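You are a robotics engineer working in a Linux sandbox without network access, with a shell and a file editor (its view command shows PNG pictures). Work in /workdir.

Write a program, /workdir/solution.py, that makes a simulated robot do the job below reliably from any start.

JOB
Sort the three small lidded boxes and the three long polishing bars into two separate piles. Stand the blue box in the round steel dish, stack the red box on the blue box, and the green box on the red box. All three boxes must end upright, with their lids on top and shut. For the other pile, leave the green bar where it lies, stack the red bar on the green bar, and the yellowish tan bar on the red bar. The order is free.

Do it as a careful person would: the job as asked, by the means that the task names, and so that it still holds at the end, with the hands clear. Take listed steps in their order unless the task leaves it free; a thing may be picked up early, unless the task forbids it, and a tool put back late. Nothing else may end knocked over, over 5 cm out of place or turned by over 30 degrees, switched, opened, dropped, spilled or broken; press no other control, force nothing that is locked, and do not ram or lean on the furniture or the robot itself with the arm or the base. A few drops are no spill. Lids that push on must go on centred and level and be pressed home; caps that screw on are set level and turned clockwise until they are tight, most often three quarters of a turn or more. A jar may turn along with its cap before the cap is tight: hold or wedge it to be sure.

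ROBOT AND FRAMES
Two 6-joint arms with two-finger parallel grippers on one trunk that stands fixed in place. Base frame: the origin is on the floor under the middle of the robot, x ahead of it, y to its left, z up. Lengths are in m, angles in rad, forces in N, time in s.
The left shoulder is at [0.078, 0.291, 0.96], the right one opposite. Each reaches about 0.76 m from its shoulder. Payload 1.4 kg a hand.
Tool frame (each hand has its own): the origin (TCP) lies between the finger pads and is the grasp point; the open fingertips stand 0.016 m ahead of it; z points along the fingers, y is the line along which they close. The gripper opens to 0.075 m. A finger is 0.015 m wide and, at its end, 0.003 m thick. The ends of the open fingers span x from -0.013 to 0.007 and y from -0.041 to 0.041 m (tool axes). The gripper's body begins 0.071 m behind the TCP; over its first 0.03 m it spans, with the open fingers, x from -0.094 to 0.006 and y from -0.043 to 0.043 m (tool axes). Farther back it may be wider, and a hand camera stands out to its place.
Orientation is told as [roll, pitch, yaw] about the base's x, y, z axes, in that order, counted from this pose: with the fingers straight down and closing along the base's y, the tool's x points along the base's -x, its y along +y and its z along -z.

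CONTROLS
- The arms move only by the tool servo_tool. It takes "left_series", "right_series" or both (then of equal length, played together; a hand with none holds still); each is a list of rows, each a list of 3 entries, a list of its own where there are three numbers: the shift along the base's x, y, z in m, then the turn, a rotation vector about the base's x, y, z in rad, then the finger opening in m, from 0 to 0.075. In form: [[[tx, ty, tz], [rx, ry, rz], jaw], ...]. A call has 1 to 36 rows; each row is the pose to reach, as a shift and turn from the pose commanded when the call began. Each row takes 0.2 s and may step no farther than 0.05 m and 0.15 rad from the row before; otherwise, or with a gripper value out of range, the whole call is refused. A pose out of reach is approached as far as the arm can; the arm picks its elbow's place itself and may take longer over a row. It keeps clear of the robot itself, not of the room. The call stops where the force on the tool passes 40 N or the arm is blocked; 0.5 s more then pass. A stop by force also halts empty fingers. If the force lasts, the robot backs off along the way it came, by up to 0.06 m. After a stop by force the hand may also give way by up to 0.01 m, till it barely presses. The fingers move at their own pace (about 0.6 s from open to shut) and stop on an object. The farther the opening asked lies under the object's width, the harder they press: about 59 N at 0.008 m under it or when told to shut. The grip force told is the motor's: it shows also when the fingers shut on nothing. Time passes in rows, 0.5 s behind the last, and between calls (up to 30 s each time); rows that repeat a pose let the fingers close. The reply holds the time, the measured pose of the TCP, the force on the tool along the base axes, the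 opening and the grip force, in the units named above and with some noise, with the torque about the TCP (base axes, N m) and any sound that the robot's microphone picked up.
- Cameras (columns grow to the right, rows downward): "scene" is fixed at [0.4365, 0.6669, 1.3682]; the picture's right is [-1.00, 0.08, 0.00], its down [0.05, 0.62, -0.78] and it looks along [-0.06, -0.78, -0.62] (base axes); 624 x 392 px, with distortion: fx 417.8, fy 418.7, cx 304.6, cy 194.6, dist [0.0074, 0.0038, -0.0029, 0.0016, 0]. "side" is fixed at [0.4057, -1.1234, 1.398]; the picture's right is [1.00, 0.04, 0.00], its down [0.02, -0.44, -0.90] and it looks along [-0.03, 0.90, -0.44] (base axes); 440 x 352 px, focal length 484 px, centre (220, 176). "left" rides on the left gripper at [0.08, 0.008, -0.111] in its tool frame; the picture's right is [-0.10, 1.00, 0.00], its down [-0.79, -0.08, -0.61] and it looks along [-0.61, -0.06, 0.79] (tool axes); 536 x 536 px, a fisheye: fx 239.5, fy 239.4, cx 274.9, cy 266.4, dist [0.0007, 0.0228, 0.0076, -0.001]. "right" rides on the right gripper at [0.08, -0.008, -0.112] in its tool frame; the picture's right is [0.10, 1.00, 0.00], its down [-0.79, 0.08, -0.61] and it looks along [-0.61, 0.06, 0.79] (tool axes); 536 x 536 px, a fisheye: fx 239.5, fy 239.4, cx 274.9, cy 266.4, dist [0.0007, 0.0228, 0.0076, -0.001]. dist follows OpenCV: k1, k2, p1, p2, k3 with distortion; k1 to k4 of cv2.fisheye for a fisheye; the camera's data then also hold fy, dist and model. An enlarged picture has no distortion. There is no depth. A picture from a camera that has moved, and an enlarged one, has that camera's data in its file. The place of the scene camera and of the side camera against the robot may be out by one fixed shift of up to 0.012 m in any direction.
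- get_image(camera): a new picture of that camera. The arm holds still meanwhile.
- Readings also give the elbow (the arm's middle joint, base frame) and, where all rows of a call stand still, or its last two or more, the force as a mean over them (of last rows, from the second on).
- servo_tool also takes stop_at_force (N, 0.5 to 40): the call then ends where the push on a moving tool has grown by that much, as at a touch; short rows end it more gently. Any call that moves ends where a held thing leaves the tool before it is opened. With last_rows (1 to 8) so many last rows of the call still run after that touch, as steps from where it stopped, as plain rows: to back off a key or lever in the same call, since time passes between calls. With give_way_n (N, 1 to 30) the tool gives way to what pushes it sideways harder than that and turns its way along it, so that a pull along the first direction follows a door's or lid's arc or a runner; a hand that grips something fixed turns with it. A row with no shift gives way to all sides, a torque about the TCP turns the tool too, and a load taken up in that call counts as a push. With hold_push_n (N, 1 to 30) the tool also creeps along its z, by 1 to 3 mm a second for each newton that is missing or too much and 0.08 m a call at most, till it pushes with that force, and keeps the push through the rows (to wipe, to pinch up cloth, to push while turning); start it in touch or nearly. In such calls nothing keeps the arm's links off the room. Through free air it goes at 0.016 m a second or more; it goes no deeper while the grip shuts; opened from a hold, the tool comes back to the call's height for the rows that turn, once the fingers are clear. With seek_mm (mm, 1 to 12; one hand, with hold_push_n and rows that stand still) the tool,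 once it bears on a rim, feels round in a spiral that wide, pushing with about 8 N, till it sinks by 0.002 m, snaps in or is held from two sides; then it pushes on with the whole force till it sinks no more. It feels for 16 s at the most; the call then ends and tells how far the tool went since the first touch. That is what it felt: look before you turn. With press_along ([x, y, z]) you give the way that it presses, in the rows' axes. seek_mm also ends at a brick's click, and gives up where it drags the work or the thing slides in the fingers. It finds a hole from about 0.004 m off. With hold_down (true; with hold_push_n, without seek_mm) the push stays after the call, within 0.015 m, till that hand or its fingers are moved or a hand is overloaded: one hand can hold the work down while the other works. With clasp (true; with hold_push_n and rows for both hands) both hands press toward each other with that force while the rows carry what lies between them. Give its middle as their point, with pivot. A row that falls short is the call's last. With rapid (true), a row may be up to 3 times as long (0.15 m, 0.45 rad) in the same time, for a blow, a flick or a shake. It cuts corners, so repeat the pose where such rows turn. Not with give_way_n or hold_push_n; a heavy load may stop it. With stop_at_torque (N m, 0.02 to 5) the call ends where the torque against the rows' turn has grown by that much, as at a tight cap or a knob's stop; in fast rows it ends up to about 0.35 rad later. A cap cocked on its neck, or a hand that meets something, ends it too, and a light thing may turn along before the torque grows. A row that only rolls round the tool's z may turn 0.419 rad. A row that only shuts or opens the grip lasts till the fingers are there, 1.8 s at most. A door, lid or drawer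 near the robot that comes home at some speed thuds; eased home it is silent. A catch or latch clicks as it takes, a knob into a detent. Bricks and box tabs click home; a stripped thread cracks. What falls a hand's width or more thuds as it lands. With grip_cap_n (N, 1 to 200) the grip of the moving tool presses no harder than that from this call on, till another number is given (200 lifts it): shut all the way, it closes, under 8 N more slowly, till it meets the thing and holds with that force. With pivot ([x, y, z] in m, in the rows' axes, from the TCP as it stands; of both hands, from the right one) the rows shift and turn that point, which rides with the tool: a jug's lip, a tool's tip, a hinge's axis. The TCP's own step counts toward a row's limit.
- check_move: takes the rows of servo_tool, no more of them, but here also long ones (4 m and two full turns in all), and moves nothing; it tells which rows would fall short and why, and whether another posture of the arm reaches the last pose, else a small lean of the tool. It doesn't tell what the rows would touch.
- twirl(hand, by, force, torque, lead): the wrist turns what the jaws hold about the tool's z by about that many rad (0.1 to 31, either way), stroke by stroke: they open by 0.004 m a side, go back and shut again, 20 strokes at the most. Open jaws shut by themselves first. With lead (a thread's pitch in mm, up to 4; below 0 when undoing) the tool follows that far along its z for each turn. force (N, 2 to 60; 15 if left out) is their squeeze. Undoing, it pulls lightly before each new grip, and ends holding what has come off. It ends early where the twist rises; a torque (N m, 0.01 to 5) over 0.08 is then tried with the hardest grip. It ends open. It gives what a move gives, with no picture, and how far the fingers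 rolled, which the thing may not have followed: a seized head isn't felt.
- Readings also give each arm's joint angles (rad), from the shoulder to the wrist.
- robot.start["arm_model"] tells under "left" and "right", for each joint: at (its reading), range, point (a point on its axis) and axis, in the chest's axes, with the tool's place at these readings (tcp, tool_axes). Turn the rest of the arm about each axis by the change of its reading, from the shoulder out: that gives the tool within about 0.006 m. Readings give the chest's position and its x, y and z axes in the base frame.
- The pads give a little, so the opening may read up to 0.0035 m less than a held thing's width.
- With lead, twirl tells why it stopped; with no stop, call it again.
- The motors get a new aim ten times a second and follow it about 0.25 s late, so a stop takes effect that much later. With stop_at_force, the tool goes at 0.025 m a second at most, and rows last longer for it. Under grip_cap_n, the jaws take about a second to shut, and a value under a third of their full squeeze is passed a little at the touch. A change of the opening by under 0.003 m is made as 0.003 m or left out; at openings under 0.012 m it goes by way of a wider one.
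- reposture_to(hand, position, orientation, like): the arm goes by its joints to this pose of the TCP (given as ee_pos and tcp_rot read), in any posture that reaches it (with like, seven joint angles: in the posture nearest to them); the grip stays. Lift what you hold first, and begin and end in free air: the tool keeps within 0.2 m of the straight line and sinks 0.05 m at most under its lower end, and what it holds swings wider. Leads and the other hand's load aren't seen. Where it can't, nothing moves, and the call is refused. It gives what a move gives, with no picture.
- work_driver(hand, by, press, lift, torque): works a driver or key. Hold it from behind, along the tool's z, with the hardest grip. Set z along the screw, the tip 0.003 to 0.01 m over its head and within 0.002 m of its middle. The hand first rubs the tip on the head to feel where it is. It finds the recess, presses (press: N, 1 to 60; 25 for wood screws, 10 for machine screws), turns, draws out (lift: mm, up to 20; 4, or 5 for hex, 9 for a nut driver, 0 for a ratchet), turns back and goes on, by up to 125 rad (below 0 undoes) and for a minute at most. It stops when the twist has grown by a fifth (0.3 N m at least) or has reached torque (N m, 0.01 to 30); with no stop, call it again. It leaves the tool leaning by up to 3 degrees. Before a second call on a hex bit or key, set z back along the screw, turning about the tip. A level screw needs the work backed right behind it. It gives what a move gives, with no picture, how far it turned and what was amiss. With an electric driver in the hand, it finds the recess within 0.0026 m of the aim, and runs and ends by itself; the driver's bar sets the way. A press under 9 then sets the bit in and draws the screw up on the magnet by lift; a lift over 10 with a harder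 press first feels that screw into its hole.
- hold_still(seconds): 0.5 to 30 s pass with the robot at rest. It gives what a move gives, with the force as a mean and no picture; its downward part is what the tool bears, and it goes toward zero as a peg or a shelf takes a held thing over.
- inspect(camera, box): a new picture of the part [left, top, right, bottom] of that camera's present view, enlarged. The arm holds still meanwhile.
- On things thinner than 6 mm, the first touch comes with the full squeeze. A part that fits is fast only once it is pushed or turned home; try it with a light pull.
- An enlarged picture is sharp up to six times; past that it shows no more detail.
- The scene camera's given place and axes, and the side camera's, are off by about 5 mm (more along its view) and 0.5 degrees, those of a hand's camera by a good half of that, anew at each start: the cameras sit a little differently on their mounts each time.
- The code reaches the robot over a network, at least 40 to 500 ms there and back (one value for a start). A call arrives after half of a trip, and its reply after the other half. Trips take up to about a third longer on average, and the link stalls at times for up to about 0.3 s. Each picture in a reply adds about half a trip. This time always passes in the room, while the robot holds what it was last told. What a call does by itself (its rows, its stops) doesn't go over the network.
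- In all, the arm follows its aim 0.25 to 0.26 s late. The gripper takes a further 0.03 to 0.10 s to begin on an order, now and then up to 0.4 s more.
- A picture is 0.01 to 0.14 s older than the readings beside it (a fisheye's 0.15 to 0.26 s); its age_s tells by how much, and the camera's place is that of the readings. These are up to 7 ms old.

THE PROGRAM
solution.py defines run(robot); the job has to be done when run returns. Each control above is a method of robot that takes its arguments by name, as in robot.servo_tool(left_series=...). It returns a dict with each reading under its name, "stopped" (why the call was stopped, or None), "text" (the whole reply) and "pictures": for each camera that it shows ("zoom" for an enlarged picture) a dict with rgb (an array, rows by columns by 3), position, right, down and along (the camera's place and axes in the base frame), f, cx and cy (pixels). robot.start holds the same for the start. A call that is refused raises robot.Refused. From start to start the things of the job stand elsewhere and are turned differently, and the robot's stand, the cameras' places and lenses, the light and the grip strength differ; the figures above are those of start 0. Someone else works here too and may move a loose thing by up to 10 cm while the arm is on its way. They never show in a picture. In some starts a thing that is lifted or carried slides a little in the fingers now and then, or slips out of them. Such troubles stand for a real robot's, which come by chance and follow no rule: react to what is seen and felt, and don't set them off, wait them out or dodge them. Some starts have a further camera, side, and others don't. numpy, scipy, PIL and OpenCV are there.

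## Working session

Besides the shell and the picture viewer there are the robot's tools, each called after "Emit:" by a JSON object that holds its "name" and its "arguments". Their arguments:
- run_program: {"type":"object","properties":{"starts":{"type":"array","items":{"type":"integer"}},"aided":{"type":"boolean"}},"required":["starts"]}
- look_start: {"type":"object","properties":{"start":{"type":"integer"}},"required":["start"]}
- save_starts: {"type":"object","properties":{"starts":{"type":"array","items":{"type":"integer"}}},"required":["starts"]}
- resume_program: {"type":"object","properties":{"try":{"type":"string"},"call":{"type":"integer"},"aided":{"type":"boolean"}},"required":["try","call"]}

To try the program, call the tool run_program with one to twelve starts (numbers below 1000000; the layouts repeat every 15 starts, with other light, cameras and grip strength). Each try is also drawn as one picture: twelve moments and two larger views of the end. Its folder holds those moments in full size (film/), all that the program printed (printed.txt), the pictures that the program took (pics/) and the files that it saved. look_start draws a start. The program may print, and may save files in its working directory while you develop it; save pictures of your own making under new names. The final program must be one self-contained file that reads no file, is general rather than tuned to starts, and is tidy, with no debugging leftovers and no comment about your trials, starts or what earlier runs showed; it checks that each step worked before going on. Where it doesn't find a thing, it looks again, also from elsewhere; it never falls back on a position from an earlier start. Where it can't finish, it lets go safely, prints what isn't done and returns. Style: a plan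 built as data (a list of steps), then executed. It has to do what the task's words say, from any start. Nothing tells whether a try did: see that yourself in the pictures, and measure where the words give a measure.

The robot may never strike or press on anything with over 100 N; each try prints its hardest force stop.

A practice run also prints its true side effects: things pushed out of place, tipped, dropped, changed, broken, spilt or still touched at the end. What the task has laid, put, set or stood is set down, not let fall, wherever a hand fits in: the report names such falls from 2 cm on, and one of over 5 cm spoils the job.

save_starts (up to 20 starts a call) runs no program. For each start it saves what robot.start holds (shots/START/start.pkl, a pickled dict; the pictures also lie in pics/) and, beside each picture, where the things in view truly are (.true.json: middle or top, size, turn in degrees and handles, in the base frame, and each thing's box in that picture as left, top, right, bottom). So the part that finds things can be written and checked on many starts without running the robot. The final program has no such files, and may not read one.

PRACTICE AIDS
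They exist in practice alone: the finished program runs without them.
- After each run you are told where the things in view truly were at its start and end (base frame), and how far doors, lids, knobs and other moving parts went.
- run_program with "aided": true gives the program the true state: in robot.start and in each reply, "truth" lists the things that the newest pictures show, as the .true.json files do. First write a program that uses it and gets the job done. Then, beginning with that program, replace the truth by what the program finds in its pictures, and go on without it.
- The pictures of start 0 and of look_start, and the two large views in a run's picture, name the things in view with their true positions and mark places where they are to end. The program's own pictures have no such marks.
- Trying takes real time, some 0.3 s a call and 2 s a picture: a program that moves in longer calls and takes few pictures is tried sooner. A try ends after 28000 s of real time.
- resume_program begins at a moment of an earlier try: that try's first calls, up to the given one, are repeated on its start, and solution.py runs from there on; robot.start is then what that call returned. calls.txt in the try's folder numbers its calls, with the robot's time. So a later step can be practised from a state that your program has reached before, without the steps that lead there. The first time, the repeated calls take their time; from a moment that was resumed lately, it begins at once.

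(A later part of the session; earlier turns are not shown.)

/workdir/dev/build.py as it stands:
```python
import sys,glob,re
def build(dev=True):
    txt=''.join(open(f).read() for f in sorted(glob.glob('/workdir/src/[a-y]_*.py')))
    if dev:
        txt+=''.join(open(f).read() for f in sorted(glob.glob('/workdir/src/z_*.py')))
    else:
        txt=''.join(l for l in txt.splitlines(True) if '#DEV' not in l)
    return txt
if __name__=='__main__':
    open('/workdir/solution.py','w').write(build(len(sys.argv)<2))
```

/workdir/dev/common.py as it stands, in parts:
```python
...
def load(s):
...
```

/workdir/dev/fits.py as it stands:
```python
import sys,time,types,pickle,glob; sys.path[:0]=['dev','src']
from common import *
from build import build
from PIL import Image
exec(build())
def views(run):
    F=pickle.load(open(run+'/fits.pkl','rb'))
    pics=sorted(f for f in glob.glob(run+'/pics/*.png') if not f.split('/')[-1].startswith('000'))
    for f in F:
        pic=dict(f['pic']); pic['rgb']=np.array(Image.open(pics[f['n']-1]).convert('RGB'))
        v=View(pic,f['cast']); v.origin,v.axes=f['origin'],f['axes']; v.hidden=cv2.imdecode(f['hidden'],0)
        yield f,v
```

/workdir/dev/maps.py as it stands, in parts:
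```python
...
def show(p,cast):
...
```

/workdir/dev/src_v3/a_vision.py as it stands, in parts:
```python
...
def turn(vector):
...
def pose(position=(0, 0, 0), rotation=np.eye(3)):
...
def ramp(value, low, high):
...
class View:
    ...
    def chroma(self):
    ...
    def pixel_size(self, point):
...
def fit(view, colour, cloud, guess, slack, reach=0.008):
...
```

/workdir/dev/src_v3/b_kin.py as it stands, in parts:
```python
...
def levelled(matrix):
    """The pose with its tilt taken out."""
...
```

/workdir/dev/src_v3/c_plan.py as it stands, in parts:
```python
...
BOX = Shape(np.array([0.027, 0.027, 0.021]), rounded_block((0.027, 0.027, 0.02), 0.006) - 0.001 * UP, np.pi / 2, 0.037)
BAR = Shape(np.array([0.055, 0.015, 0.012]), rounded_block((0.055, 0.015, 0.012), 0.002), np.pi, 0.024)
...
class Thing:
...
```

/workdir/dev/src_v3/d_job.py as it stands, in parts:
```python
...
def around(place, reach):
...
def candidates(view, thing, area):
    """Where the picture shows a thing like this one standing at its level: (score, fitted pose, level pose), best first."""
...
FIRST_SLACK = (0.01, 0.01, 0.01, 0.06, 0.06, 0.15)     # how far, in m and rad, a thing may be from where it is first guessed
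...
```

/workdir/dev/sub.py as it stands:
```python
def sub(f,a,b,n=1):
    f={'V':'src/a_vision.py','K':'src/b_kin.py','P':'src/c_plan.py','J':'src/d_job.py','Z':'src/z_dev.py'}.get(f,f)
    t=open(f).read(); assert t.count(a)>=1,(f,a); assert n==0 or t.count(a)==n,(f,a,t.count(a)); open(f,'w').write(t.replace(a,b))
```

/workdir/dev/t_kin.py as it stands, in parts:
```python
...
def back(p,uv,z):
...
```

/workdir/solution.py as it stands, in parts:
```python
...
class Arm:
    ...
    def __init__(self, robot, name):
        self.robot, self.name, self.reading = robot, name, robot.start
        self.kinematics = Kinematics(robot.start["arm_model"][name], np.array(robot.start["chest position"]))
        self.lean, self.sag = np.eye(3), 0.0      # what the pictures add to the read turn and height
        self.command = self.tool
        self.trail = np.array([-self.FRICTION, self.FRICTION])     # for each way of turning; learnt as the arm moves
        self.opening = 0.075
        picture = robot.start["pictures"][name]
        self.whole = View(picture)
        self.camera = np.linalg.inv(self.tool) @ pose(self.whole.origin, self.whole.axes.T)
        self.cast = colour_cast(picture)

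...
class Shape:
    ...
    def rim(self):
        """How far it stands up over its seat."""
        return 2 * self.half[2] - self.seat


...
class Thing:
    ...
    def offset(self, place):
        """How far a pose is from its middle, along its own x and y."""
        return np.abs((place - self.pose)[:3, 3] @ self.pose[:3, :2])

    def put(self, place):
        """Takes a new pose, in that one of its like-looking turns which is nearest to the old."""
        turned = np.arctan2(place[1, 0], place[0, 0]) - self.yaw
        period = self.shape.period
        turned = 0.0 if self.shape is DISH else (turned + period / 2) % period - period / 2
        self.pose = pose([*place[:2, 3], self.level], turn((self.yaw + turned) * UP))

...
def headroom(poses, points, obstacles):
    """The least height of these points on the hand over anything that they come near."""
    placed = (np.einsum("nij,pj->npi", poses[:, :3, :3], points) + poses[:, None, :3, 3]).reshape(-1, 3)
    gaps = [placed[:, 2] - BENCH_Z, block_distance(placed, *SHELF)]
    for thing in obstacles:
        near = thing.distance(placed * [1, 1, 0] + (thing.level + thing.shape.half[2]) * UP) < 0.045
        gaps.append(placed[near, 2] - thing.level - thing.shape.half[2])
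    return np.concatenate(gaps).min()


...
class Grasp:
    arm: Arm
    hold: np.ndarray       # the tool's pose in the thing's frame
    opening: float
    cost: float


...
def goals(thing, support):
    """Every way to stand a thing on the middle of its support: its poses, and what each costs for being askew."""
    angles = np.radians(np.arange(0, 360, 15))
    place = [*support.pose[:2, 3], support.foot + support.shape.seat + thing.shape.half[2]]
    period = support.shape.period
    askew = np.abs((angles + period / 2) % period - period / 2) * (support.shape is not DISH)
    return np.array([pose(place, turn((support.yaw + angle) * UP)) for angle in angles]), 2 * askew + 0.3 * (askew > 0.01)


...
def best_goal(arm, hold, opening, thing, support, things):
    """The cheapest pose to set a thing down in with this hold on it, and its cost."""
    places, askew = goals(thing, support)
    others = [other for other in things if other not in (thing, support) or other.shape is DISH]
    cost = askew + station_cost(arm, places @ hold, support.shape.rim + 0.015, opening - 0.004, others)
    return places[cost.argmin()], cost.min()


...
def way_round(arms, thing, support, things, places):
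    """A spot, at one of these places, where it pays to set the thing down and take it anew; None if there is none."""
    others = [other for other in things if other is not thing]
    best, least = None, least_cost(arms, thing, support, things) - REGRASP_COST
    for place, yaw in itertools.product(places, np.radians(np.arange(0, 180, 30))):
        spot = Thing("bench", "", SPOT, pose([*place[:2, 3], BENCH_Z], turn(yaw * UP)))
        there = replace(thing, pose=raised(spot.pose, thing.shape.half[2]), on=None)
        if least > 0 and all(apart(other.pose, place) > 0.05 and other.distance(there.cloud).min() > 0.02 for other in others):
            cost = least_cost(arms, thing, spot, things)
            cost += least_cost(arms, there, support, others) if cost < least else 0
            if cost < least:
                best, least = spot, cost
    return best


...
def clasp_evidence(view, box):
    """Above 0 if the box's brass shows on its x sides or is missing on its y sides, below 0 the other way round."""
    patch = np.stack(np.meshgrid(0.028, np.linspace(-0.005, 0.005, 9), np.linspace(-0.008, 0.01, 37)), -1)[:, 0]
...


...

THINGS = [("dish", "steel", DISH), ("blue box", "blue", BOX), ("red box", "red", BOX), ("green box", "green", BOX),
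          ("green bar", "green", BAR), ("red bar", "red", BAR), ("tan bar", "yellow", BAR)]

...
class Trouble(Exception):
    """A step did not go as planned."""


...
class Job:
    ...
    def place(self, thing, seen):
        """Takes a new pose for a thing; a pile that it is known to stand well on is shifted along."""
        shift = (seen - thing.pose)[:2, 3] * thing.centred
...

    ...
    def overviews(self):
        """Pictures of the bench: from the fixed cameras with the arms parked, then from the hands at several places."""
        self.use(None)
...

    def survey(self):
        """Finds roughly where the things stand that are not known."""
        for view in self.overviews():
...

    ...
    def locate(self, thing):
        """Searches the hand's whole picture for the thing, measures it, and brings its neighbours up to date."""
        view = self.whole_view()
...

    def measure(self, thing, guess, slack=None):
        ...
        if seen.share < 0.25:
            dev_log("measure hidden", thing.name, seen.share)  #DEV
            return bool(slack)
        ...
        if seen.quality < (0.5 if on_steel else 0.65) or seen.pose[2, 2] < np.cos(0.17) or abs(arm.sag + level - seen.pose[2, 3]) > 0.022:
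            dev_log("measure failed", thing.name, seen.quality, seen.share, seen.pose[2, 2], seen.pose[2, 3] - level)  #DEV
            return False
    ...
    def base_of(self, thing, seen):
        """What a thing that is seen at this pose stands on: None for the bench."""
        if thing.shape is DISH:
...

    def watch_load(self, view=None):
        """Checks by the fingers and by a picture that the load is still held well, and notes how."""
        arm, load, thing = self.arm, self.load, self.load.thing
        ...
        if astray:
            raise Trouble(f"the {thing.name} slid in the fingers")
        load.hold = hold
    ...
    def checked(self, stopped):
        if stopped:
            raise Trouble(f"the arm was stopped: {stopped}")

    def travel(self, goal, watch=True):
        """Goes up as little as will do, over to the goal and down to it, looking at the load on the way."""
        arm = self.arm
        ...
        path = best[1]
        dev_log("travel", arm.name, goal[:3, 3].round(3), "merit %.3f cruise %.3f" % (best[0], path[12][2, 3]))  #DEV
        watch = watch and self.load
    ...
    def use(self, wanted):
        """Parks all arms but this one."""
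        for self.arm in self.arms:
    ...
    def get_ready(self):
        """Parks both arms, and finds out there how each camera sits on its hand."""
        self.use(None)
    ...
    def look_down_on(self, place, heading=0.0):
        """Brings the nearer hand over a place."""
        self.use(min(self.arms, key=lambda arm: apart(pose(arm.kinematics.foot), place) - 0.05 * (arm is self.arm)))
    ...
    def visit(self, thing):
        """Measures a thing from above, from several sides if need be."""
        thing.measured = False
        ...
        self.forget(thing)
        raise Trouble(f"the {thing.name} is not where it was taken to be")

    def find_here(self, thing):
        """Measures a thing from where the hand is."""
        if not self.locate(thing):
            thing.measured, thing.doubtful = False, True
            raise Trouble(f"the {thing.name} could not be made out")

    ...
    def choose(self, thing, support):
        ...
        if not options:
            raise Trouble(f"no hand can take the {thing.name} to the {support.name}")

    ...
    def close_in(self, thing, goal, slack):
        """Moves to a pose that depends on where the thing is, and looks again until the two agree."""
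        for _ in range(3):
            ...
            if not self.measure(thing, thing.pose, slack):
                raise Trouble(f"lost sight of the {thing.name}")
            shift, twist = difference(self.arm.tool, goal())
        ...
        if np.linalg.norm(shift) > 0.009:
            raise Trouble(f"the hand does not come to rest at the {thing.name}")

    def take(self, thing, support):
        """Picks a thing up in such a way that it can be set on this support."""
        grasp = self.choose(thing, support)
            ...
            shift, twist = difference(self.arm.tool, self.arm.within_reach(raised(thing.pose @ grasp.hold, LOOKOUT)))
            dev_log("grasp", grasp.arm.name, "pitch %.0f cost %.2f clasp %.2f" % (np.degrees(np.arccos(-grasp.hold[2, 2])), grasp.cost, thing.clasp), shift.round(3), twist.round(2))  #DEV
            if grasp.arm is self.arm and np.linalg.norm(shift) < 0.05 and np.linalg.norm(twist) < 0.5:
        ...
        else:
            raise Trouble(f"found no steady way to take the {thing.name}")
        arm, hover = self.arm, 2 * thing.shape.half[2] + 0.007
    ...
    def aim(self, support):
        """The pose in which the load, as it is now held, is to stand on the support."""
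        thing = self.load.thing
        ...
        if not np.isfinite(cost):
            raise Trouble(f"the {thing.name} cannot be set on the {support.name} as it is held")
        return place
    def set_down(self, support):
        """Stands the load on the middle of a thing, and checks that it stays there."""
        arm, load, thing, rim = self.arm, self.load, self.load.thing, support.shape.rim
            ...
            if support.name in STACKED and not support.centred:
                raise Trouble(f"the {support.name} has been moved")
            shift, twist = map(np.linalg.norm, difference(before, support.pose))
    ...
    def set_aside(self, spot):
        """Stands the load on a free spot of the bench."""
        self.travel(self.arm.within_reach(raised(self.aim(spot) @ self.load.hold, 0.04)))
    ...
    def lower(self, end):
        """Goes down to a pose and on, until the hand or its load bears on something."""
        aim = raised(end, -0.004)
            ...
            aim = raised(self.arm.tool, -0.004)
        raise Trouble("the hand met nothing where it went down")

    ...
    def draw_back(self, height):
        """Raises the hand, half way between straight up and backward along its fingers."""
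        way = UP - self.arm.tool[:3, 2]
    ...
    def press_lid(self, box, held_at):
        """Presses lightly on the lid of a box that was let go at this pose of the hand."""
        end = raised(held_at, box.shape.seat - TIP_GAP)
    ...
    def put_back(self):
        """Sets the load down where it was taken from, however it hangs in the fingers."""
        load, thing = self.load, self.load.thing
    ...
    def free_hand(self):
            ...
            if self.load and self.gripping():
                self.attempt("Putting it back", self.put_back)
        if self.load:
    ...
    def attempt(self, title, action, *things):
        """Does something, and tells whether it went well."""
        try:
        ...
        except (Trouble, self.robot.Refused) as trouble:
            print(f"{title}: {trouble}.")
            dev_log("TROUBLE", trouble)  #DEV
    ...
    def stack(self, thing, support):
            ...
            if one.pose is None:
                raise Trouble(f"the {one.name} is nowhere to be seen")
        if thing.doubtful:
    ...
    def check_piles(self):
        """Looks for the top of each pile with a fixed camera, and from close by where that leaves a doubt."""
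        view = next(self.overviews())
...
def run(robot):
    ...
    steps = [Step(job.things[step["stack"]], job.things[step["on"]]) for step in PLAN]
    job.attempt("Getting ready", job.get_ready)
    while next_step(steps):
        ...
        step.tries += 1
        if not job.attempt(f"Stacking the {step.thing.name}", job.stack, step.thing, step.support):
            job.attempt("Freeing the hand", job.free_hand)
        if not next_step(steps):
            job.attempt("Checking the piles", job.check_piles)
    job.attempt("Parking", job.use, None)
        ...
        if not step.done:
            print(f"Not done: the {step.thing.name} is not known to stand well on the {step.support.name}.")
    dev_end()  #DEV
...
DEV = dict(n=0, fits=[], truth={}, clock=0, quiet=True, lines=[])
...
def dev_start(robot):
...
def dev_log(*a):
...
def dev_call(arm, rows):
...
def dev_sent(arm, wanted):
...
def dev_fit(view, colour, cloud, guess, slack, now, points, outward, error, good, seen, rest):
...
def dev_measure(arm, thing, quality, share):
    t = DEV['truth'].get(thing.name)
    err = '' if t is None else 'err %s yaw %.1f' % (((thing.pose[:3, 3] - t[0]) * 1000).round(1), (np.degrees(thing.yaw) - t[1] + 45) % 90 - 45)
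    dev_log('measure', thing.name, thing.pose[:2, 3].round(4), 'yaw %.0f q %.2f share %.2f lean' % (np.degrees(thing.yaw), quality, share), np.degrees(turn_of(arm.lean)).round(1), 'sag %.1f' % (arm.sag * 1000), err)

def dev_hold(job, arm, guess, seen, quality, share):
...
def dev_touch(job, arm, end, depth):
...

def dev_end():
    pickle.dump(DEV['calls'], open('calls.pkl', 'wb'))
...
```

View /workdir/view/m2.png

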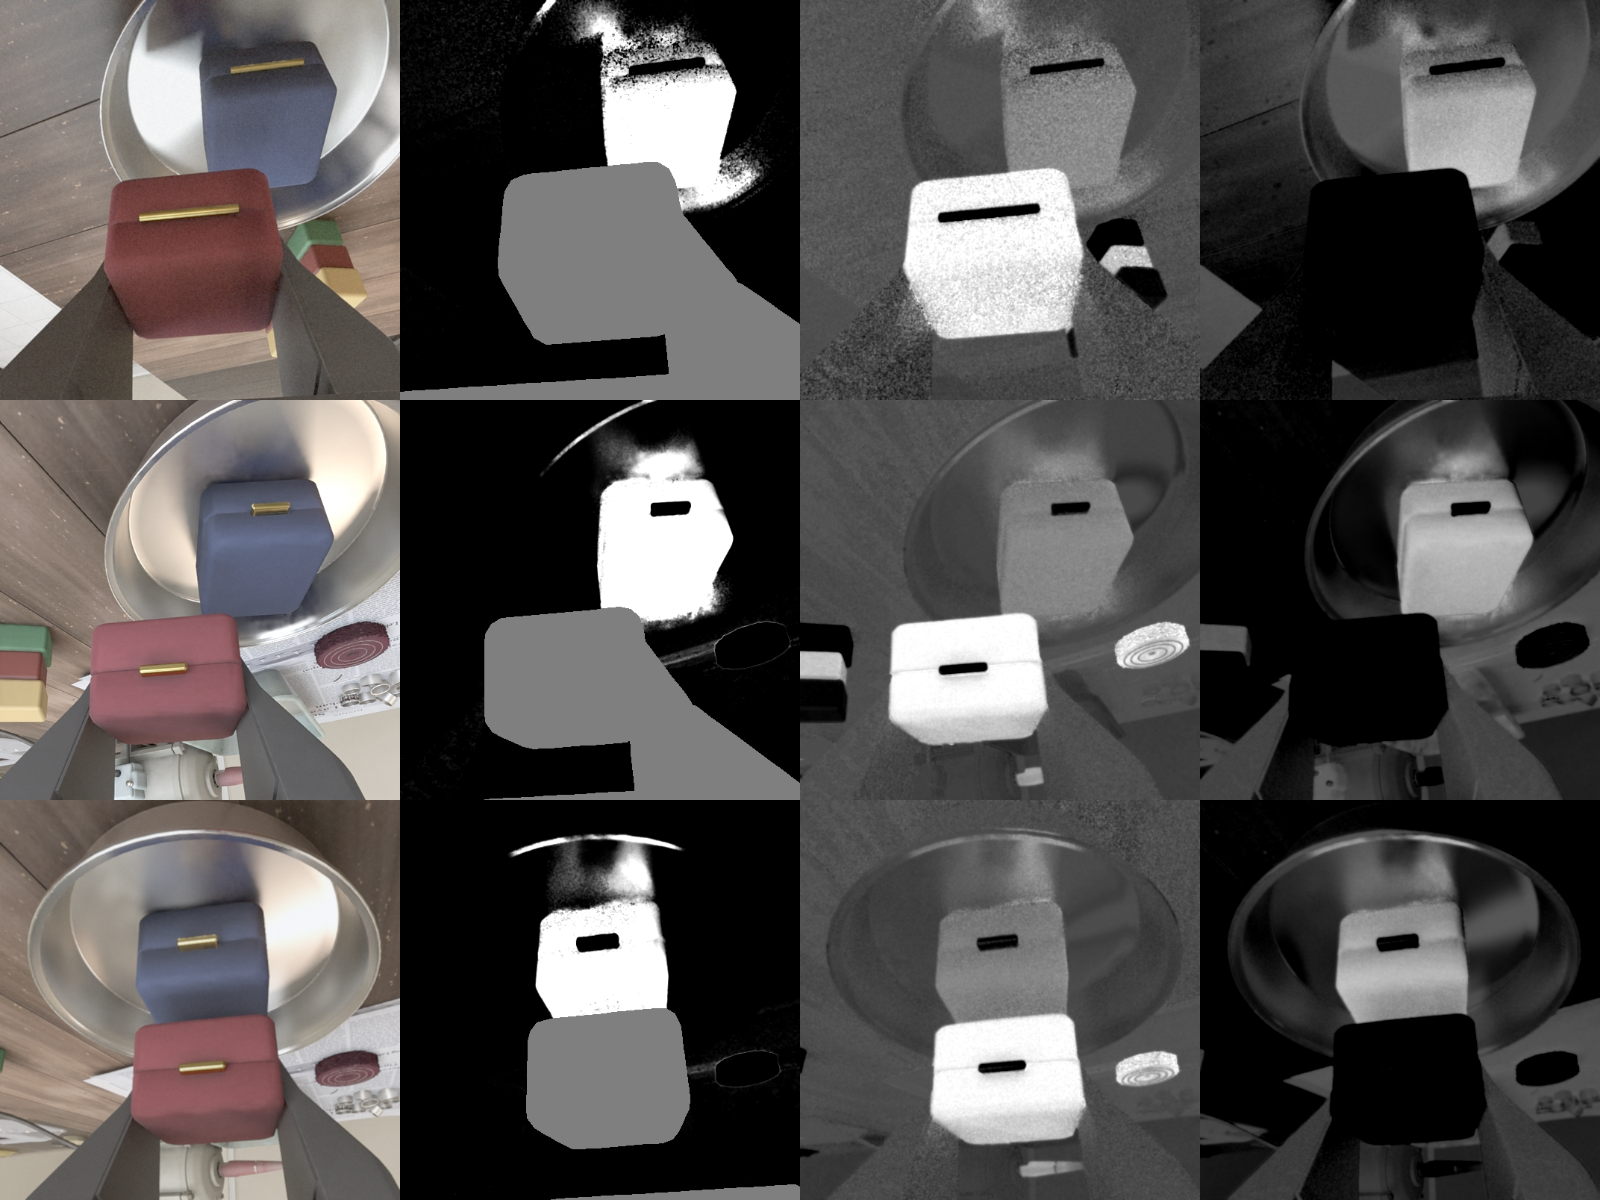

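```bash
cd /workdir; cat dev/t_blue.py
```

```text
exec(open('dev/fits.py').read())
maps={'old':lambda u,v,w:ramp(w,0.03,0.2)*ramp(v-u,-0.25,0.05),
      'a':lambda u,v,w:ramp(w,0.02,0.15)*ramp(v-u,-0.05,0.25),
      'b':lambda u,v,w:ramp(w,0.0,0.14)*ramp(v-u,-0.15,0.3),
      'c':lambda u,v,w:ramp(w,0.02,0.15)*ramp(v-u,0.0,0.33)}
R={k:[] for k in maps}; tags=[]
for r in sorted(glob.glob('runs/01[3578]_*')):
    if not os.path.exists(r+'/fits.pkl'): continue
    for f,v in views(r):
        if f['colour']=='blue' and f['n']>4 and v.pixel_size(f['guess'][:3,3])<0.0009:
            u,vv,l=v.chroma(); w=0.87*u+vv; t=f['truth'].get('blue box')
            for k,m in maps.items():
                v.maps['blue']=m(u,vv,w).astype(np.float32)
                s=fit(v,'blue',f['cloud'],f['guess'],f['slack']); R[k].append((s.quality,*(s.pose[:3,3]-f['now'][:3,3])*1000))
            tags.append((r[5:],f['n'],t is not None and t[0][2]>0.79 and t[0][2]<0.8 and t[0][0]>0.44))
dish=np.array([t[2] for t in tags])
for k in maps:
    A=np.array(R[k]); print(k,'dish',dish.sum(),np.percentile(A[dish,0],[0,5,25,50]).round(2),'else',np.percentile(A[~dish,0],[2,5,10,25,50]).round(2),'shift',np.percentile(np.abs(A[:,1:]).max(1),[50,90,99]).round(1))
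for i,t in enumerate(tags):
    q=[R[k][i][0] for k in maps]
    if min(q)<0.72 and max(q)>0.6: print(t,np.round(q,2))
```

```bash
cd /workdir; cat > dev/t_blue2.py <<'E'
exec(open('dev/fits.py').read())
def brass(u,v,w): return ramp(-w,0.04,0.24)*ramp(u,-0.12,-0.02)*ramp(-v,0.12,0.25)
def grow(m,k=5): return cv2.dilate(np.uint8(m),np.ones((k,k),np.uint8))>0
cur=lambda u,v,w:ramp(w,0.02,0.15)*ramp(v-u,-0.15,0.2)
maps={'cur':cur,
      'lin':lambda u,v,w:ramp(v-u,-0.15,0.45)*ramp(w,-0.05,0.08),
      'lin2':lambda u,v,w:1.4*ramp(v-u,-0.1,0.6)*ramp(w,0.0,0.1),
      'pure':lambda u,v,w:1.5*ramp(v-u,-0.2,0.6),
      'cur+b':lambda u,v,w:np.where(grow(brass(u,v,w)>0.6),np.nan,cur(u,v,w)),
      'lin2+b':lambda u,v,w:np.where(grow(brass(u,v,w)>0.6),np.nan,1.4*ramp(v-u,-0.1,0.6)*ramp(w,0.0,0.1)),
      'pure+b':lambda u,v,w:np.where(grow(brass(u,v,w)>0.6),np.nan,1.5*ramp(v-u,-0.2,0.6)),
      }
rng=np.random.default_rng(0)
R={k:[] for k in maps}; tags=[]
for r in sorted(glob.glob(sys.argv[1])):
    if not os.path.exists(r+'/fits.pkl'): continue
    last={}
    for f,v in views(r):
        t=f['truth'].get('blue box')
        if f['colour']=='blue' and f['n']>4 and v.pixel_size(f['guess'][:3,3])<0.0009 and t is not None and 0.792<t[0][2]<0.797 and t[0][0]>0.44 and f['slack'][3]!=0.1: last[f['n']]=(f,v)
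    for n,(f,v) in last.items():
        u,vv,l=v.chroma(); w=0.87*u+vv
        G=[pose(f['now'][:3,3]+rng.uniform(-1,1,3)*[.008,.008,.005],turn(rng.uniform(-1,1,3)*.04)@f['now'][:3,:3]) for _ in range(4)]
        for k,m in maps.items():
            v.maps['blue']=m(u,vv,w).astype(np.float32); o=[]
            for g in G:
                s=fit(v,'blue',f['cloud'],g,FIRST_SLACK); s=fit(v,'blue',f['cloud'],levelled(s.pose),FIRST_SLACK)
                o.append((s.quality,s.share,*(s.pose[:3,3]*1000),*np.degrees(s.pose[:2,2])))
            R[k].append(o)
        tags.append((r[5:],n))
pickle.dump((R,tags),open(sys.argv[2],'wb'))
E
(python dev/t_blue2.py 'runs/018_*' /tmp/b1.pkl & python dev/t_blue2.py 'runs/019_*' /tmp/b2.pkl; wait)
cat > dev/t_blue3.py <<'E'
import pickle,numpy as np
(R1,t1),(R2,t2)=[pickle.load(open(f,'rb')) for f in ('/tmp/b1.pkl','/tmp/b2.pkl')]
R={k:np.array(R1[k]+R2[k]) for k in R1}; tags=t1+t2
ref=np.median(np.concatenate(list(R.values()),1),1)
print(len(tags))
for k,A in R.items():
    d=A-ref[:,None]; e=np.linalg.norm(d[...,2:5],axis=-1); tl=np.linalg.norm(d[...,5:7],axis=-1)
    print('%-7s q'%k,np.percentile(A[...,0],[1,5,25,50]).round(2),'share',np.percentile(A[...,1],[0,5,50]).round(2),'err',np.percentile(e,[50,75,90,95,99]).round(1),'tilt',np.percentile(tl,[50,90,99]).round(1))
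E
python dev/t_blue3.py
```

```text
78
cur     q [0.51 0.69 0.79 0.84] share [0.43 0.54 0.85] err [ 0.4  0.6  1.1  1.8 14.8] tilt [0.3 1.1 3.4]
lin     q [0.35 0.53 0.66 0.73] share [0.43 0.54 0.84] err [ 0.2  0.4  0.8  0.9 16.2] tilt [0.3 0.6 1.8]
lin2    q [0.42 0.62 0.71 0.82] share [0.43 0.55 0.84] err [ 0.1  0.2  0.4  1.7 13.2] tilt [0.1 0.5 1.6]
pure    q [0.33 0.49 0.66 0.75] share [0.43 0.54 0.84] err [ 0.3  0.6  1.   2.3 18.3] tilt [0.3 0.9 2. ]
cur+b   q [0.54 0.7  0.79 0.85] share [0.52 0.54 0.85] err [0.4 0.6 1.1 1.4 8.6] tilt [0.3 1.1 3.4]
lin2+b  q [0.43 0.62 0.72 0.82] share [0.52 0.55 0.84] err [0.1 0.2 0.4 1.5 7.3] tilt [0.1 0.5 1.7]
pure+b  q [0.24 0.48 0.66 0.75] share [0.52 0.55 0.85] err [0.3 0.6 1.  1.9 8.8] tilt [0.3 0.9 2. ]
```

```bash
cd /workdir; cat > dev/t_wrong.py <<'E'
exec(open('dev/fits.py').read())
out={'box on bar':[], 'bar on box':[]}
for r in sorted(glob.glob(sys.argv[1])):
    last={}
    for f,v in views(r):
        if f['colour'] in('red','green') and f['n']>3 and v.pixel_size(f['guess'][:3,3])<0.0012 and f['slack'][3]==0.06: last[f['n']]=(f,v)
    for n,(f,v) in last.items():
        isbar=f['cloud'][:,0].max()>0.04; sh=BOX if isbar else BAR
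        th=Thing('',f['colour'],sh,f['now'])
        best=0
        for sc,seen,_ in candidates(v,th,around(f['now'],0.08))[:2]:
            s=fit(v,f['colour'],sh.cloud,seen,FIRST_SLACK); s=fit(v,f['colour'],sh.cloud,levelled(s.pose),FIRST_SLACK)
            if s.share>0.25 and s.pose[2,2]>np.cos(.17) and abs(s.pose[2,3]-th.level)<0.022: best=max(best,s.quality)
        out['box on bar' if isbar else 'bar on box'].append(best)
for k,a in out.items(): print(k,len(a),np.sort(a)[-8:].round(2))
E
(timeout 500 python dev/t_wrong.py 'runs/019_start3*' & timeout 500 python dev/t_wrong.py 'runs/019_start4*'; wait)
```

```text
box on bar 28 [0.41 0.42 0.52 0.52 0.53 0.56 0.57 0.58]
bar on box 31 [0.35 0.36 0.36 0.39 0.41 0.41 0.42 0.46]
box on bar 32 [0.49 0.51 0.53 0.53 0.53 0.54 0.57 0.61]
bar on box 35 [0.38 0.38 0.39 0.39 0.4  0.41 0.42 0.42]
```

```bash
cd /workdir; cat > src/a_vision.py <<'E'
"""Builds two piles: the three lidded boxes in the steel dish, and the three polishing bars on the green one.

The things are first found by their colours in a fixed camera's picture. A hand then measures each from close by, by
fitting its outline to a picture, which also shows how far the hand truly is from its readings. What is carried is
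watched on the way, lowered until it bears, and looked at again before the next step begins.

Poses are 4 x 4 matrices in the base frame unless told otherwise; lengths are in m and angles in rad.
"""
import itertools
from dataclasses import dataclass, field, replace

import cv2
import numpy as np
from scipy.spatial.transform import Rotation

PLAN = [
    {"stack": "red bar", "on": "green bar"},
    {"stack": "tan bar", "on": "red bar"},
    {"stack": "blue box", "on": "dish"},
    {"stack": "red box", "on": "blue box"},
    {"stack": "green box", "on": "red box"},
]
TRIES = 8                                  # for each step

BENCH_Z = 0.76
WORK_AREA = (0.18, 0.74, -0.54, 0.52)      # least and greatest x and y of the bench within reach


# ---------------------------------------------------------------- geometry

UP = np.array([0.0, 0.0, 1.0])


def unit(vectors):
    return vectors / np.linalg.norm(vectors, axis=-1, keepdims=True)


def ramp(value, low, high):
    """Rises from 0 at low to 1 at high."""
    return np.clip((value - low) / (high - low), 0.0, 1.0)


def wrapped(angle, period=2 * np.pi):
    return (angle + period / 2) % period - period / 2


def turn(vector):
    return Rotation.from_rotvec(vector).as_matrix()


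def turn_of(matrix):
    return Rotation.from_matrix(matrix).as_rotvec()


def pose(position=(0, 0, 0), rotation=np.eye(3)):
    matrix = np.eye(4)
    matrix[:3, :3], matrix[:3, 3] = rotation, position
    return matrix


def apply(matrix, points):
    return points @ matrix[:3, :3].T + matrix[:3, 3]


def apply_each(poses, points):
    return np.einsum("nij,pj->npi", poses[:, :3, :3], points) + poses[:, None, :3, 3]


def raised(matrix, height):
    return pose(height * UP) @ matrix


def yaw_of(matrix):
    return np.arctan2(matrix[1, 0], matrix[0, 0])


def levelled(matrix):
    """The pose with its tilt taken out."""
    return pose(matrix[:3, 3], turn(yaw_of(turn(np.cross(matrix[:3, 2], UP)) @ matrix[:3, :3]) * UP))


def difference(a, b):
    """The shift and the turn that lead from pose a to pose b."""
    return b[:3, 3] - a[:3, 3], turn_of(b[:3, :3] @ a[:3, :3].T)


def mismatch(a, b):
    """The distance and the angle between two poses."""
    return tuple(np.linalg.norm(part) for part in difference(a, b))


def agree(a, b, distance, angle):
    shift, twist = mismatch(a, b)
    return shift < distance and twist < angle


def apart(a, b):
    """The distance between two poses, seen from above."""
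    return np.linalg.norm(a[:2, 3] - b[:2, 3])


def around(place, reach):
    """The square area round a pose."""
    x, y = place[:2, 3]
    return x - reach, x + reach, y - reach, y + reach


def line(a, b, count):
    """Evenly spaced poses from a to b."""
    shift, twist = difference(a, b)
    return np.array([pose(a[:3, 3] + t * shift, turn(t * twist) @ a[:3, :3]) for t in np.linspace(0, 1, count)])


def rounded_block(half, radius, count=400):
    """Points on the rounded corners of a block."""
    k = np.arange(count) + 0.5
    z, angle = 1 - 2 * k / count, k * np.pi * (3 - np.sqrt(5))
    ways = np.c_[np.sqrt(1 - z * z) * np.cos(angle), np.sqrt(1 - z * z) * np.sin(angle), z]
    return np.sign(ways) * (np.array(half) - radius) + radius * ways


def circle(radius, z, count=72):
    angle = np.linspace(0, 2 * np.pi, count, endpoint=False)
    return np.c_[radius * np.cos(angle), radius * np.sin(angle), np.full(count, z)]


def lattice(first, last, spacing=0.009):
    """Points that fill the solid between two rectangles, each given as (x0, x1, y0, y1, z)."""
    points = []
    for x0, x1, y0, y1, z in np.linspace(first, last, int(abs(last[4] - first[4]) / spacing) + 2):
        xs, ys = (np.linspace(a, b, int(abs(b - a) / spacing) + 2) for a, b in ((x0, x1), (y0, y1)))
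        points += [(x, y, z) for x in xs for y in ys]
    return np.array(points)


def block_distance(points, place, half):
    """How far points are outside a block."""
    beyond = np.abs(apply(np.linalg.inv(place), points)) - half
    return np.linalg.norm(np.maximum(beyond, 0), axis=-1) + np.minimum(beyond.max(-1), 0)


# ---------------------------------------------------------------- pictures

WOOD_CHROMA = (0.21, -0.17)    # the bench top's log(red / green) and log(blue / green) without any tint


class View:
    """A picture, with its camera and a mask of the parts that are not to be used."""

    def __init__(self, picture, cast=(0.0, 0.0)):
        self.picture, self.cast = picture, cast
        self.origin = np.array(picture["position"], float)
        self.axes = np.array([picture["right"], picture["down"], picture["along"]], float)
        self.rgb = cv2.GaussianBlur(picture["rgb"].astype(np.float32), (0, 0), 0.7) + 5
        self.hidden = np.zeros(self.rgb.shape[:2], np.uint8)
        self.maps = {}

    def project(self, points):
        """The pixels at which points show."""
        lens, k = self.picture, self.picture.get("dist")
        x, y, z = np.moveaxis((points - self.origin) @ self.axes.T, -1, 0)
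        if lens.get("model") == "fisheye":
            r = np.hypot(x, y) + 1e-9
            a = np.arctan2(r, z)
            scale = np.where(a < 1.1, a * np.polyval([*k[::-1], 1], a * a), 9 * a) / r
            x, y = x * scale, y * scale
        else:
            x, y = x / np.maximum(z, 1e-3), y / np.maximum(z, 1e-3)
            if k is not None:
                q = np.minimum(x * x + y * y, 2.0)
                scale = np.polyval([k[4], k[1], k[0], 1], q)
                x, y = (x * scale + 2 * k[2] * x * y + k[3] * (q + 2 * x * x),
                        y * scale + 2 * k[3] * x * y + k[2] * (q + 2 * y * y))
        pixels = np.stack([lens["f"] * x + lens["cx"], lens.get("fy", lens["f"]) * y + lens["cy"]], -1)
        return np.clip(pixels - 0.5, -5000, 5000)

    def pixel_size(self, point):
        return np.linalg.norm(point - self.origin) / self.picture["f"]

    def sample(self, image, points):
        """The values of a map of this picture where these points show; NaN outside it."""
        pixels = self.project(points).astype(np.float32)
        rows = pixels.reshape(-1, pixels.shape[-2], 2)
        return cv2.remap(image, rows, None, cv2.INTER_LINEAR, borderValue=(np.nan,) * 4).reshape(pixels.shape[:-1])

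    def chroma(self):
        """Maps of log(red / green) and log(blue / green), freed of the tint, and of log(green)."""
        red, green, blue = np.moveaxis(np.log(self.rgb), -1, 0)
        return red - green - self.cast[0], blue - green - self.cast[1], green

    def likeness(self, colour):
        """A map that is high where the picture has this colour, and NaN where it is masked."""
        if colour not in self.maps:
            self.maps[colour] = colour_map(colour, *self.chroma()).astype(np.float32)
        return np.where(self.hidden > 0, np.float32(np.nan), self.maps[colour])

    def outline(self, cloud, count):
        """Points evenly spread along a convex cloud's outline, and the way outward at each."""
        middle = cloud.mean(0)
        along = unit(middle - self.origin)
        across = unit(np.cross(along, self.axes[1] + 0.01))
        rays = cloud - self.origin
        flat = np.c_[rays @ across, rays @ np.cross(along, across)] / (rays @ along)[:, None]
        loop = cv2.convexHull(flat.astype(np.float32), returnPoints=False).ravel()
        loop = np.r_[loop, loop[0]]
        length = np.r_[0, np.cumsum(np.linalg.norm(np.diff(flat[loop], axis=0), axis=1))]
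        at = (np.arange(count) + 0.5) / count * length[-1]
        piece = np.searchsorted(length, at) - 1
        a, b = cloud[loop[piece]], cloud[loop[piece + 1]]
        points = a + (b - a) * ((at - length[piece]) / np.diff(length)[piece])[:, None]
        outward = unit(np.cross(b - a, points - self.origin))
        return points, outward * np.sign(np.sum(outward * (points - middle), 1))[:, None]

    def hide(self, cloud, margin=0.002):
        """Masks what a cloud covers."""
        points, outward = self.outline(cloud, 60)
        cv2.fillPoly(self.hidden, [self.project(points + margin * outward).round().astype(np.int32)], 1)

    def frame(self, cloud, margin=0.02):
        """The square of the picture that holds a cloud."""
        points, outward = self.outline(cloud, 40)
        pixels = self.project(points + margin * outward)
        middle, half = (pixels.min(0) + pixels.max(0)) / 2, max(np.ptp(pixels, axis=0).max() / 2, 20)
        size = np.array(self.rgb.shape[1::-1])
        return [int(v) for v in (*np.clip(middle - half, 0, size - 40), *np.clip(middle + half, 40, size))]


def colour_map(colour, u, v, light):
    """How much each pixel is of a colour, from the maps of View.chroma."""
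    w = 0.87 * u + v       # nought for grey and for wood in any light
    if colour == "red":
        return ramp(w, 0.05, 0.4) * ramp(u - v, 0.1, 0.3)
    if colour == "blue":
        return ramp(w, 0.02, 0.15) * ramp(v - u, -0.15, 0.2)
    if colour == "green":
        return ramp(-w, 0.08, 0.4) * ramp(-u - 0.2 * v, -0.05, 0.15)
    if colour == "brass":
        return ramp(-w, 0.04, 0.24) * ramp(u, -0.12, -0.02) * ramp(-v, 0.12, 0.25)
    if colour == "yellow":
        return colour_map("brass", u, v, light) * ramp(light, 3.6, 4.1)
    if colour == "steel":
        return ramp(light, np.log(60), np.log(130)) * ramp(-np.abs(u - v), -0.45, -0.25) * ramp(-np.abs(w), -0.2, -0.1)
    return light


def colour_cast(picture):
    """The tint of camera and light, told from the wood of the bench top."""
    view = View(picture)
    spots = np.stack(np.meshgrid(np.arange(0.38, 0.62, 0.01), np.arange(-0.35, 0.35, 0.01), BENCH_Z), -1)[:, :, 0]
    red, blue = (view.sample(channel, spots) for channel in view.chroma()[:2])
    wood = red - blue > np.nanpercentile(red - blue, 35)
    return np.median(red[wood]) - WOOD_CHROMA[0], np.median(blue[wood]) - WOOD_CHROMA[1]


def contrast(view, image, cloud, shifts):
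    """How much higher a map is inside a cloud's outline than round it, for each of these shifts of the cloud."""
    points, outward = view.outline(cloud, 32)
    middle = cloud.mean(0)
    gap = max(0.003, 1.5 * view.pixel_size(middle))
    inside = view.sample(image, np.r_[points - gap * outward, (points[::2] + middle) / 2] + shifts[:, None])
    outside = view.sample(image, points + (gap + 0.002) * outward + shifts[:, None])
    return (np.nansum(inside, -1) / (np.isfinite(inside).sum(-1) + 0.1 * np.isnan(inside).sum(-1) + 1)
            - np.nansum(outside, -1) / (np.isfinite(outside).sum(-1) + 1))


def search(view, colour, cloud, rotations, z, area, cell):
    """Poses at this height in which a cloud covers a patch of this colour: one for each tile, the best first."""
    image = view.likeness(colour)
    xs, ys = np.arange(area[0], area[1], cell), np.arange(area[2], area[3], cell)
    grid = np.stack([*np.meshgrid(xs, ys), np.full((len(ys), len(xs)), z)], -1)
    likely = cv2.blur(np.nan_to_num(view.sample(np.nan_to_num(image, nan=1), grid)), (4, 4)) > 0.45
    tiles = (np.arange(len(ys))[:, None] // 24) * 1000 + np.arange(len(xs)) // 24
    found = []
    for tile in np.unique(tiles[likely]):
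        spots = grid[likely & (tiles == tile)]
        middle = spots.mean(0)
        scores = np.array([contrast(view, image, cloud @ way.T + middle, spots - middle) for way in rotations])
        way, spot = np.unravel_index(scores.argmax(), scores.shape)
        found.append((scores.max(), pose(spots[spot], rotations[way])))
    return [place for _, place in sorted(found, key=lambda item: -item[0])]


@dataclass
class Fit:
    """A pose found by fitting an outline, and how each stretch of that outline fared."""
    pose: np.ndarray
    outward: np.ndarray
    seen: np.ndarray       # in the picture and not masked
    good: np.ndarray       # lying on an edge

    @property
    def quality(self):
        return self.good.sum() / max(self.seen.sum(), 1)

    @property
    def share(self):
        return self.seen.mean()


def find_edges(view, image, points, outward, span):
    """Where a map falls most steeply within a span of each point: how far outward, by how much, and if it shows."""
    step = span / 12
    offsets = np.arange(-16, 17) * step
    profile = view.sample(image, points[:, None] + offsets[:, None] * outward[:, None])
    window = np.lib.stride_tricks.sliding_window_view(profile, 9, axis=1)
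    drop = np.nan_to_num(window @ (np.array([1, 2, 3, 3, 0, -3, -3, -2, -1]) / 9))
    peak = (drop * (1 - 0.4 * (offsets[4:-4] / span) ** 2))[:, 1:-1].argmax(1) + 1
    before, top, after = (drop[np.arange(len(peak)), peak + k] for k in (-1, 0, 1))
    between = np.clip((before - after) / (2 * (before + after - 2 * top) - 1e-6), -1, 1)
    return offsets[peak + 4] + step * between, top, np.isfinite(profile[:, 8:-8]).all(1)


def fit(view, colour, cloud, guess, slack):
    """Lays a cloud's outline on the edges of a colour. Slack is the doubt in the guess, along and about its axes."""
    image = view.likeness(colour)
    pixel = view.pixel_size(guess[:3, 3])
    axes = np.kron(np.eye(2), guess[:3, :3])
    prior = axes @ np.diag(1 / np.square(slack)) @ axes.T
    now = guess
    for span in np.geomspace(max(0.008, 4 * pixel), max(0.0015, 3 * pixel), 8):
        points, outward = view.outline(apply(now, cloud), 120)
        error, drop, seen = find_edges(view, image, points, outward, span)
        strength = seen * ramp(drop, 0.1, 0.4)
        jacobian = np.c_[outward, np.cross(points - now[:3, 3], outward)]
        pull_back = prior @ np.concatenate(difference(guess, now))
        rest = error
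        for _ in range(4):
            weight = strength / (1 + (3 * rest / span) ** 2) ** 2 / max(2 * pixel, 0.001) ** 2
            change = np.linalg.solve(jacobian.T * weight @ jacobian + prior, jacobian.T @ (weight * error) - pull_back)
            rest = error - jacobian @ change
        now = pose(now[:3, 3] + change[:3], turn(change[3:]) @ now[:3, :3])
    good = (strength > 0.3) & (np.abs(rest) < max(0.0008, 1.2 * pixel))
    dev_fit(view, colour, cloud, guess, slack, now, points, outward, error, good, seen, rest)  #DEV
    return Fit(now, outward, seen, good)
E
cat > src/b_kin.py <<'E'


# ---------------------------------------------------------------- the arm and the hand

FINGERS_DOWN = np.diag([-1.0, 1.0, -1.0])
WIDEST = 0.075

# The parts of the hand, in the tool's frame; a finger's y counts from its pad.
FINGER_TIP = lattice((-0.009, 0.007, 0, 0.0035, 0.016), (-0.047, 0.007, 0, 0.012, -0.029))
FINGER_ROOT = lattice((-0.047, 0.007, 0, 0.012, -0.029), (-0.094, 0.007, 0, 0.029, -0.062), 0.015)
HAND_BODY = lattice((-0.094, 0.007, -0.05, 0.05, -0.062), (-0.094, 0.007, -0.05, 0.05, -0.09), 0.02)
HAND_WRIST = lattice((-0.088, -0.013, -0.03, 0.03, -0.09), (-0.088, -0.013, -0.03, 0.03, -0.2), 0.03)
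HAND_CAMERA = np.r_[lattice((0.07, 0.103, -0.021, 0.021, -0.102), (0.07, 0.103, -0.021, 0.021, -0.137), 0.018),
                    lattice((-0.013, 0.07, -0.011, 0.011, -0.112), (-0.013, 0.07, -0.011, 0.011, -0.126), 0.025)]


def fingers(part, opening):
    """A part of the one finger and of the other."""
    return [(part + [0, opening / 2, 0]) * [1, side, 1] for side in (-1, 1)]


def hand_points(opening):
    """The points of both fingertips, and those of the rest of the hand."""
    return (np.concatenate(fingers(FINGER_TIP, opening)),
            np.concatenate([*fingers(FINGER_ROOT, opening), HAND_BODY, HAND_WRIST, HAND_CAMERA]))


class Kinematics:
    """The six moving joints of one arm, from the model that the robot gives of it.

    Points in the upright plane of the arm are complex numbers: the way outward, plus i times the height."""

    def __init__(self, model, chest):
        points, axes = np.array(model["point"]) + chest, np.array(model["axis"])
        self.foot = points[0]
        self.limits = np.delete(model["range"], 2, 0)
        self.hinges = list(zip(np.delete(points, 2, 0), unit(np.delete(axes, 2, 0))))
        self.rest = np.delete(model["at"], 2)
        self.rest_tool = pose(np.array(model["tcp"]) + chest, np.array(model["tool_axes"]).T)
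        wrist = points[6] + axes[6] * ((points[5] - points[6]) @ axes[6])
        self.wrist_in_tool = apply(np.linalg.inv(self.rest_tool), wrist)
        radial = np.cross(axes[1], UP)
        shoulder, elbow, knuckle, centre = ((p - self.foot) @ radial + 1j * p[2] for p in (*points[[1, 3, 4]], wrist))
        self.shoulder, self.upper, self.fore = shoulder, abs(elbow - shoulder), abs(knuckle - elbow)
        self.signs = np.sign([axes[0][2], 1, 1, 1, axes[5] @ radial, axes[6] @ self.rest_tool[:3, 2]])
        self.wrist_link = self.signs[4] * (knuckle - centre) / (axes[5] @ radial + 1j * axes[5][2])
        self.zero = self.rest - self.signs * self._solve(self.rest_tool[None])[0][0]

    def _solve(self, poses):
        """The bends of the arm for each pose of the tool, and how much longer the arm could stretch."""
        x_tool, z_tool = poses[:, :3, 0], poses[:, :3, 2]
        wrist = poses[:, :3, 3] + poses[:, :3, :3] @ self.wrist_in_tool
        plan = (wrist[:, 0] - self.foot[0]) + 1j * (wrist[:, 1] - self.foot[1])
        radial = unit(np.c_[plan.real, plan.imag, np.zeros(len(plan))])
        across = np.cross(UP, radial)
        axis = unit(np.cross(z_tool, across))
        heading = np.sum(axis * radial, 1) + 1j * axis[:, 2]
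        span = np.abs(plan) + 1j * wrist[:, 2] + self.wrist_link * heading - self.shoulder
        length = np.abs(span)
        rise = np.arccos(np.clip((length ** 2 + self.upper ** 2 - self.fore ** 2) / (2 * length * self.upper), -1, 1))
        upper = np.angle(span) + rise
        fore = np.angle(span - self.upper * np.exp(1j * upper))
        roll = np.arctan2(np.sum(np.cross(x_tool, axis) * z_tool, 1), -np.sum(x_tool * axis, 1))
        sway = np.arcsin(np.clip(np.sum(z_tool * across, 1), -1, 1))
        bends = np.c_[np.angle(plan), -upper, upper - fore, fore - np.angle(heading), sway, roll]
        return bends, self.upper + self.fore - length

    def joints(self, poses):
        return self.zero + self.signs * self._solve(poses)[0]

    def tool_at(self, joints):
        result = np.eye(4)
        for (point, axis), angle in zip(self.hinges, joints - self.rest):
            rotation = turn(axis * angle)
            result = result @ pose(point - rotation @ point, rotation)
        return result @ self.rest_tool

    def margin(self, poses):
        """How far each pose is from the joints' ends and from full stretch, in rad; below 0 is out of reach."""
        bends, spare = self._solve(poses)
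        joints = self.zero + self.signs * bends
        return np.minimum(np.minimum(joints - self.limits[:, 0], self.limits[:, 1] - joints).min(1), 8 * (spare - 0.01))


class Arm:
    """One arm: where its hand truly is, how it is moved, and what its camera sees."""

    FRICTION = np.array([3.0, 13.0, 8.0, 6.0, 5.0, 4.0]) * 1e-3    # rad by which each joint trails its command

    def __init__(self, robot, name):
        self.robot, self.name, self.reading = robot, name, robot.start
        self.kinematics = Kinematics(robot.start["arm_model"][name], np.array(robot.start["chest position"]))
        self.lean, self.sag = np.eye(3), 0.0                       # what the pictures add to the read turn and height
        self.trail = np.array([-self.FRICTION, self.FRICTION])     # for each way of turning; learnt as the arm moves
        self.command, self.opening = self.tool, WIDEST
        picture = robot.start["pictures"][name]
        self.whole, self.cast = View(picture), colour_cast(picture)
        self.camera = np.linalg.inv(self.tool) @ pose(self.whole.origin, self.whole.axes.T)

    # ---- where it is, and where it can go

    @property
    def tool(self):
        read = Rotation.from_euler("xyz", self.reading[self.name + "_tcp_rot"]).as_matrix() @ FINGERS_DOWN
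        return pose(np.array(self.reading[self.name + "_ee_pos"]) + self.sag * UP, read @ self.lean)

    @property
    def width(self):
        return self.reading[self.name + "_gripper_width"]

    @property
    def touching(self):
        """Whether something pushes the hand up harder than the joints' friction can feign."""
        return self.reading[self.name + "_contact_force"][2] > 11

    def as_read(self, poses):
        return raised(poses, -self.sag) @ pose(rotation=self.lean.T)

    def true_up(self, seen, level):
        """Corrects the hand's tilt and height by a thing that was seen at this pose, but stands upright at this level.

        Returns the thing's corrected pose."""
        tool = self.tool
        tilt = turn(np.cross(seen[:3, 2], UP))
        place = tool[:3, 3] + tilt @ (seen[:3, 3] - tool[:3, 3])
        self.lean = self.lean @ turn(turn_of(tool[:3, :3].T @ tilt @ tool[:3, :3]))
        self.sag += level - place[2]
        return pose([*place[:2], level], levelled(seen)[:3, :3])

    def margin(self, poses):
        return self.kinematics.margin(self.as_read(np.asarray(poses)))

    def within_reach(self, goal):
        """The goal, or a pose near it that the arm reaches: drawn in, pushed out or leant along the arm."""
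        radial = unit((goal[:3, 3] - self.kinematics.foot) * [1, 1, 0])
        changes = itertools.product(np.arange(-20, 7) * 0.01, np.arange(-4, 9) * 0.1)
        poses = [pose(goal[:3, 3] + shift * radial, turn(lean * np.cross(radial, UP)) @ goal[:3, :3])
                 for shift, lean in sorted(changes, key=lambda change: abs(change[0]) + 0.15 * abs(change[1]))]
        return poses[np.minimum(self.margin(poses), 0.02).argmax()]

    def parking(self, swing=0.0):
        """A pose beside the bench, out of the way and out of the cameras' view."""
        outward = np.sign(self.kinematics.foot[1]) * UP
        place = self.kinematics.foot + turn(1.3 * outward) @ [0.27, 0, 0]
        return pose([*place[:2], 0.97], turn((1.9 + swing) * outward) @ FINGERS_DOWN)

    def arc(self, start, end, count):
        """A path that swings round the shoulder and keeps the hand's tilt."""
        foot, ends = self.kinematics.foot[:2], []
        for matrix in (start, end):
            radial = complex(*(matrix[:2, 3] - foot))
            heading = np.arctan2(-matrix[0, 1], matrix[1, 1])
            tilt = turn_of(turn(-heading * UP) @ matrix[:3, :3] @ FINGERS_DOWN)
            ends.append(np.r_[abs(radial), np.angle(radial), matrix[2, 3], wrapped(heading - np.angle(radial)), tilt])
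        return np.array([pose([*(foot + radius * np.array([np.cos(angle), np.sin(angle)])), z],
                              turn((angle + heading) * UP) @ turn(tilt) @ FINGERS_DOWN)
                         for radius, angle, z, heading, *tilt in np.linspace(*ends, count)])

    # ---- moving: speeds are in m a row, and each move returns why it was stopped, or None

    def follow(self, path, speed):
        """Moves along a dense path, easing in and out."""
        path = np.r_[self.tool[None], path]
        joints = self.kinematics.joints(self.as_read(path))
        steps = np.linalg.norm(np.diff(path[:, :3, 3], axis=0), axis=1)
        length = np.r_[0, np.cumsum(np.maximum(steps, np.abs(np.diff(joints, axis=0)).max(1) / 4) + 1e-9)]
        t = np.linspace(0, 1, int(np.ceil(1.4 * length[-1] / speed)) + 2)
        eased = (0.2 * t + 0.8 * t * t * (3 - 2 * t)) * length[-1]
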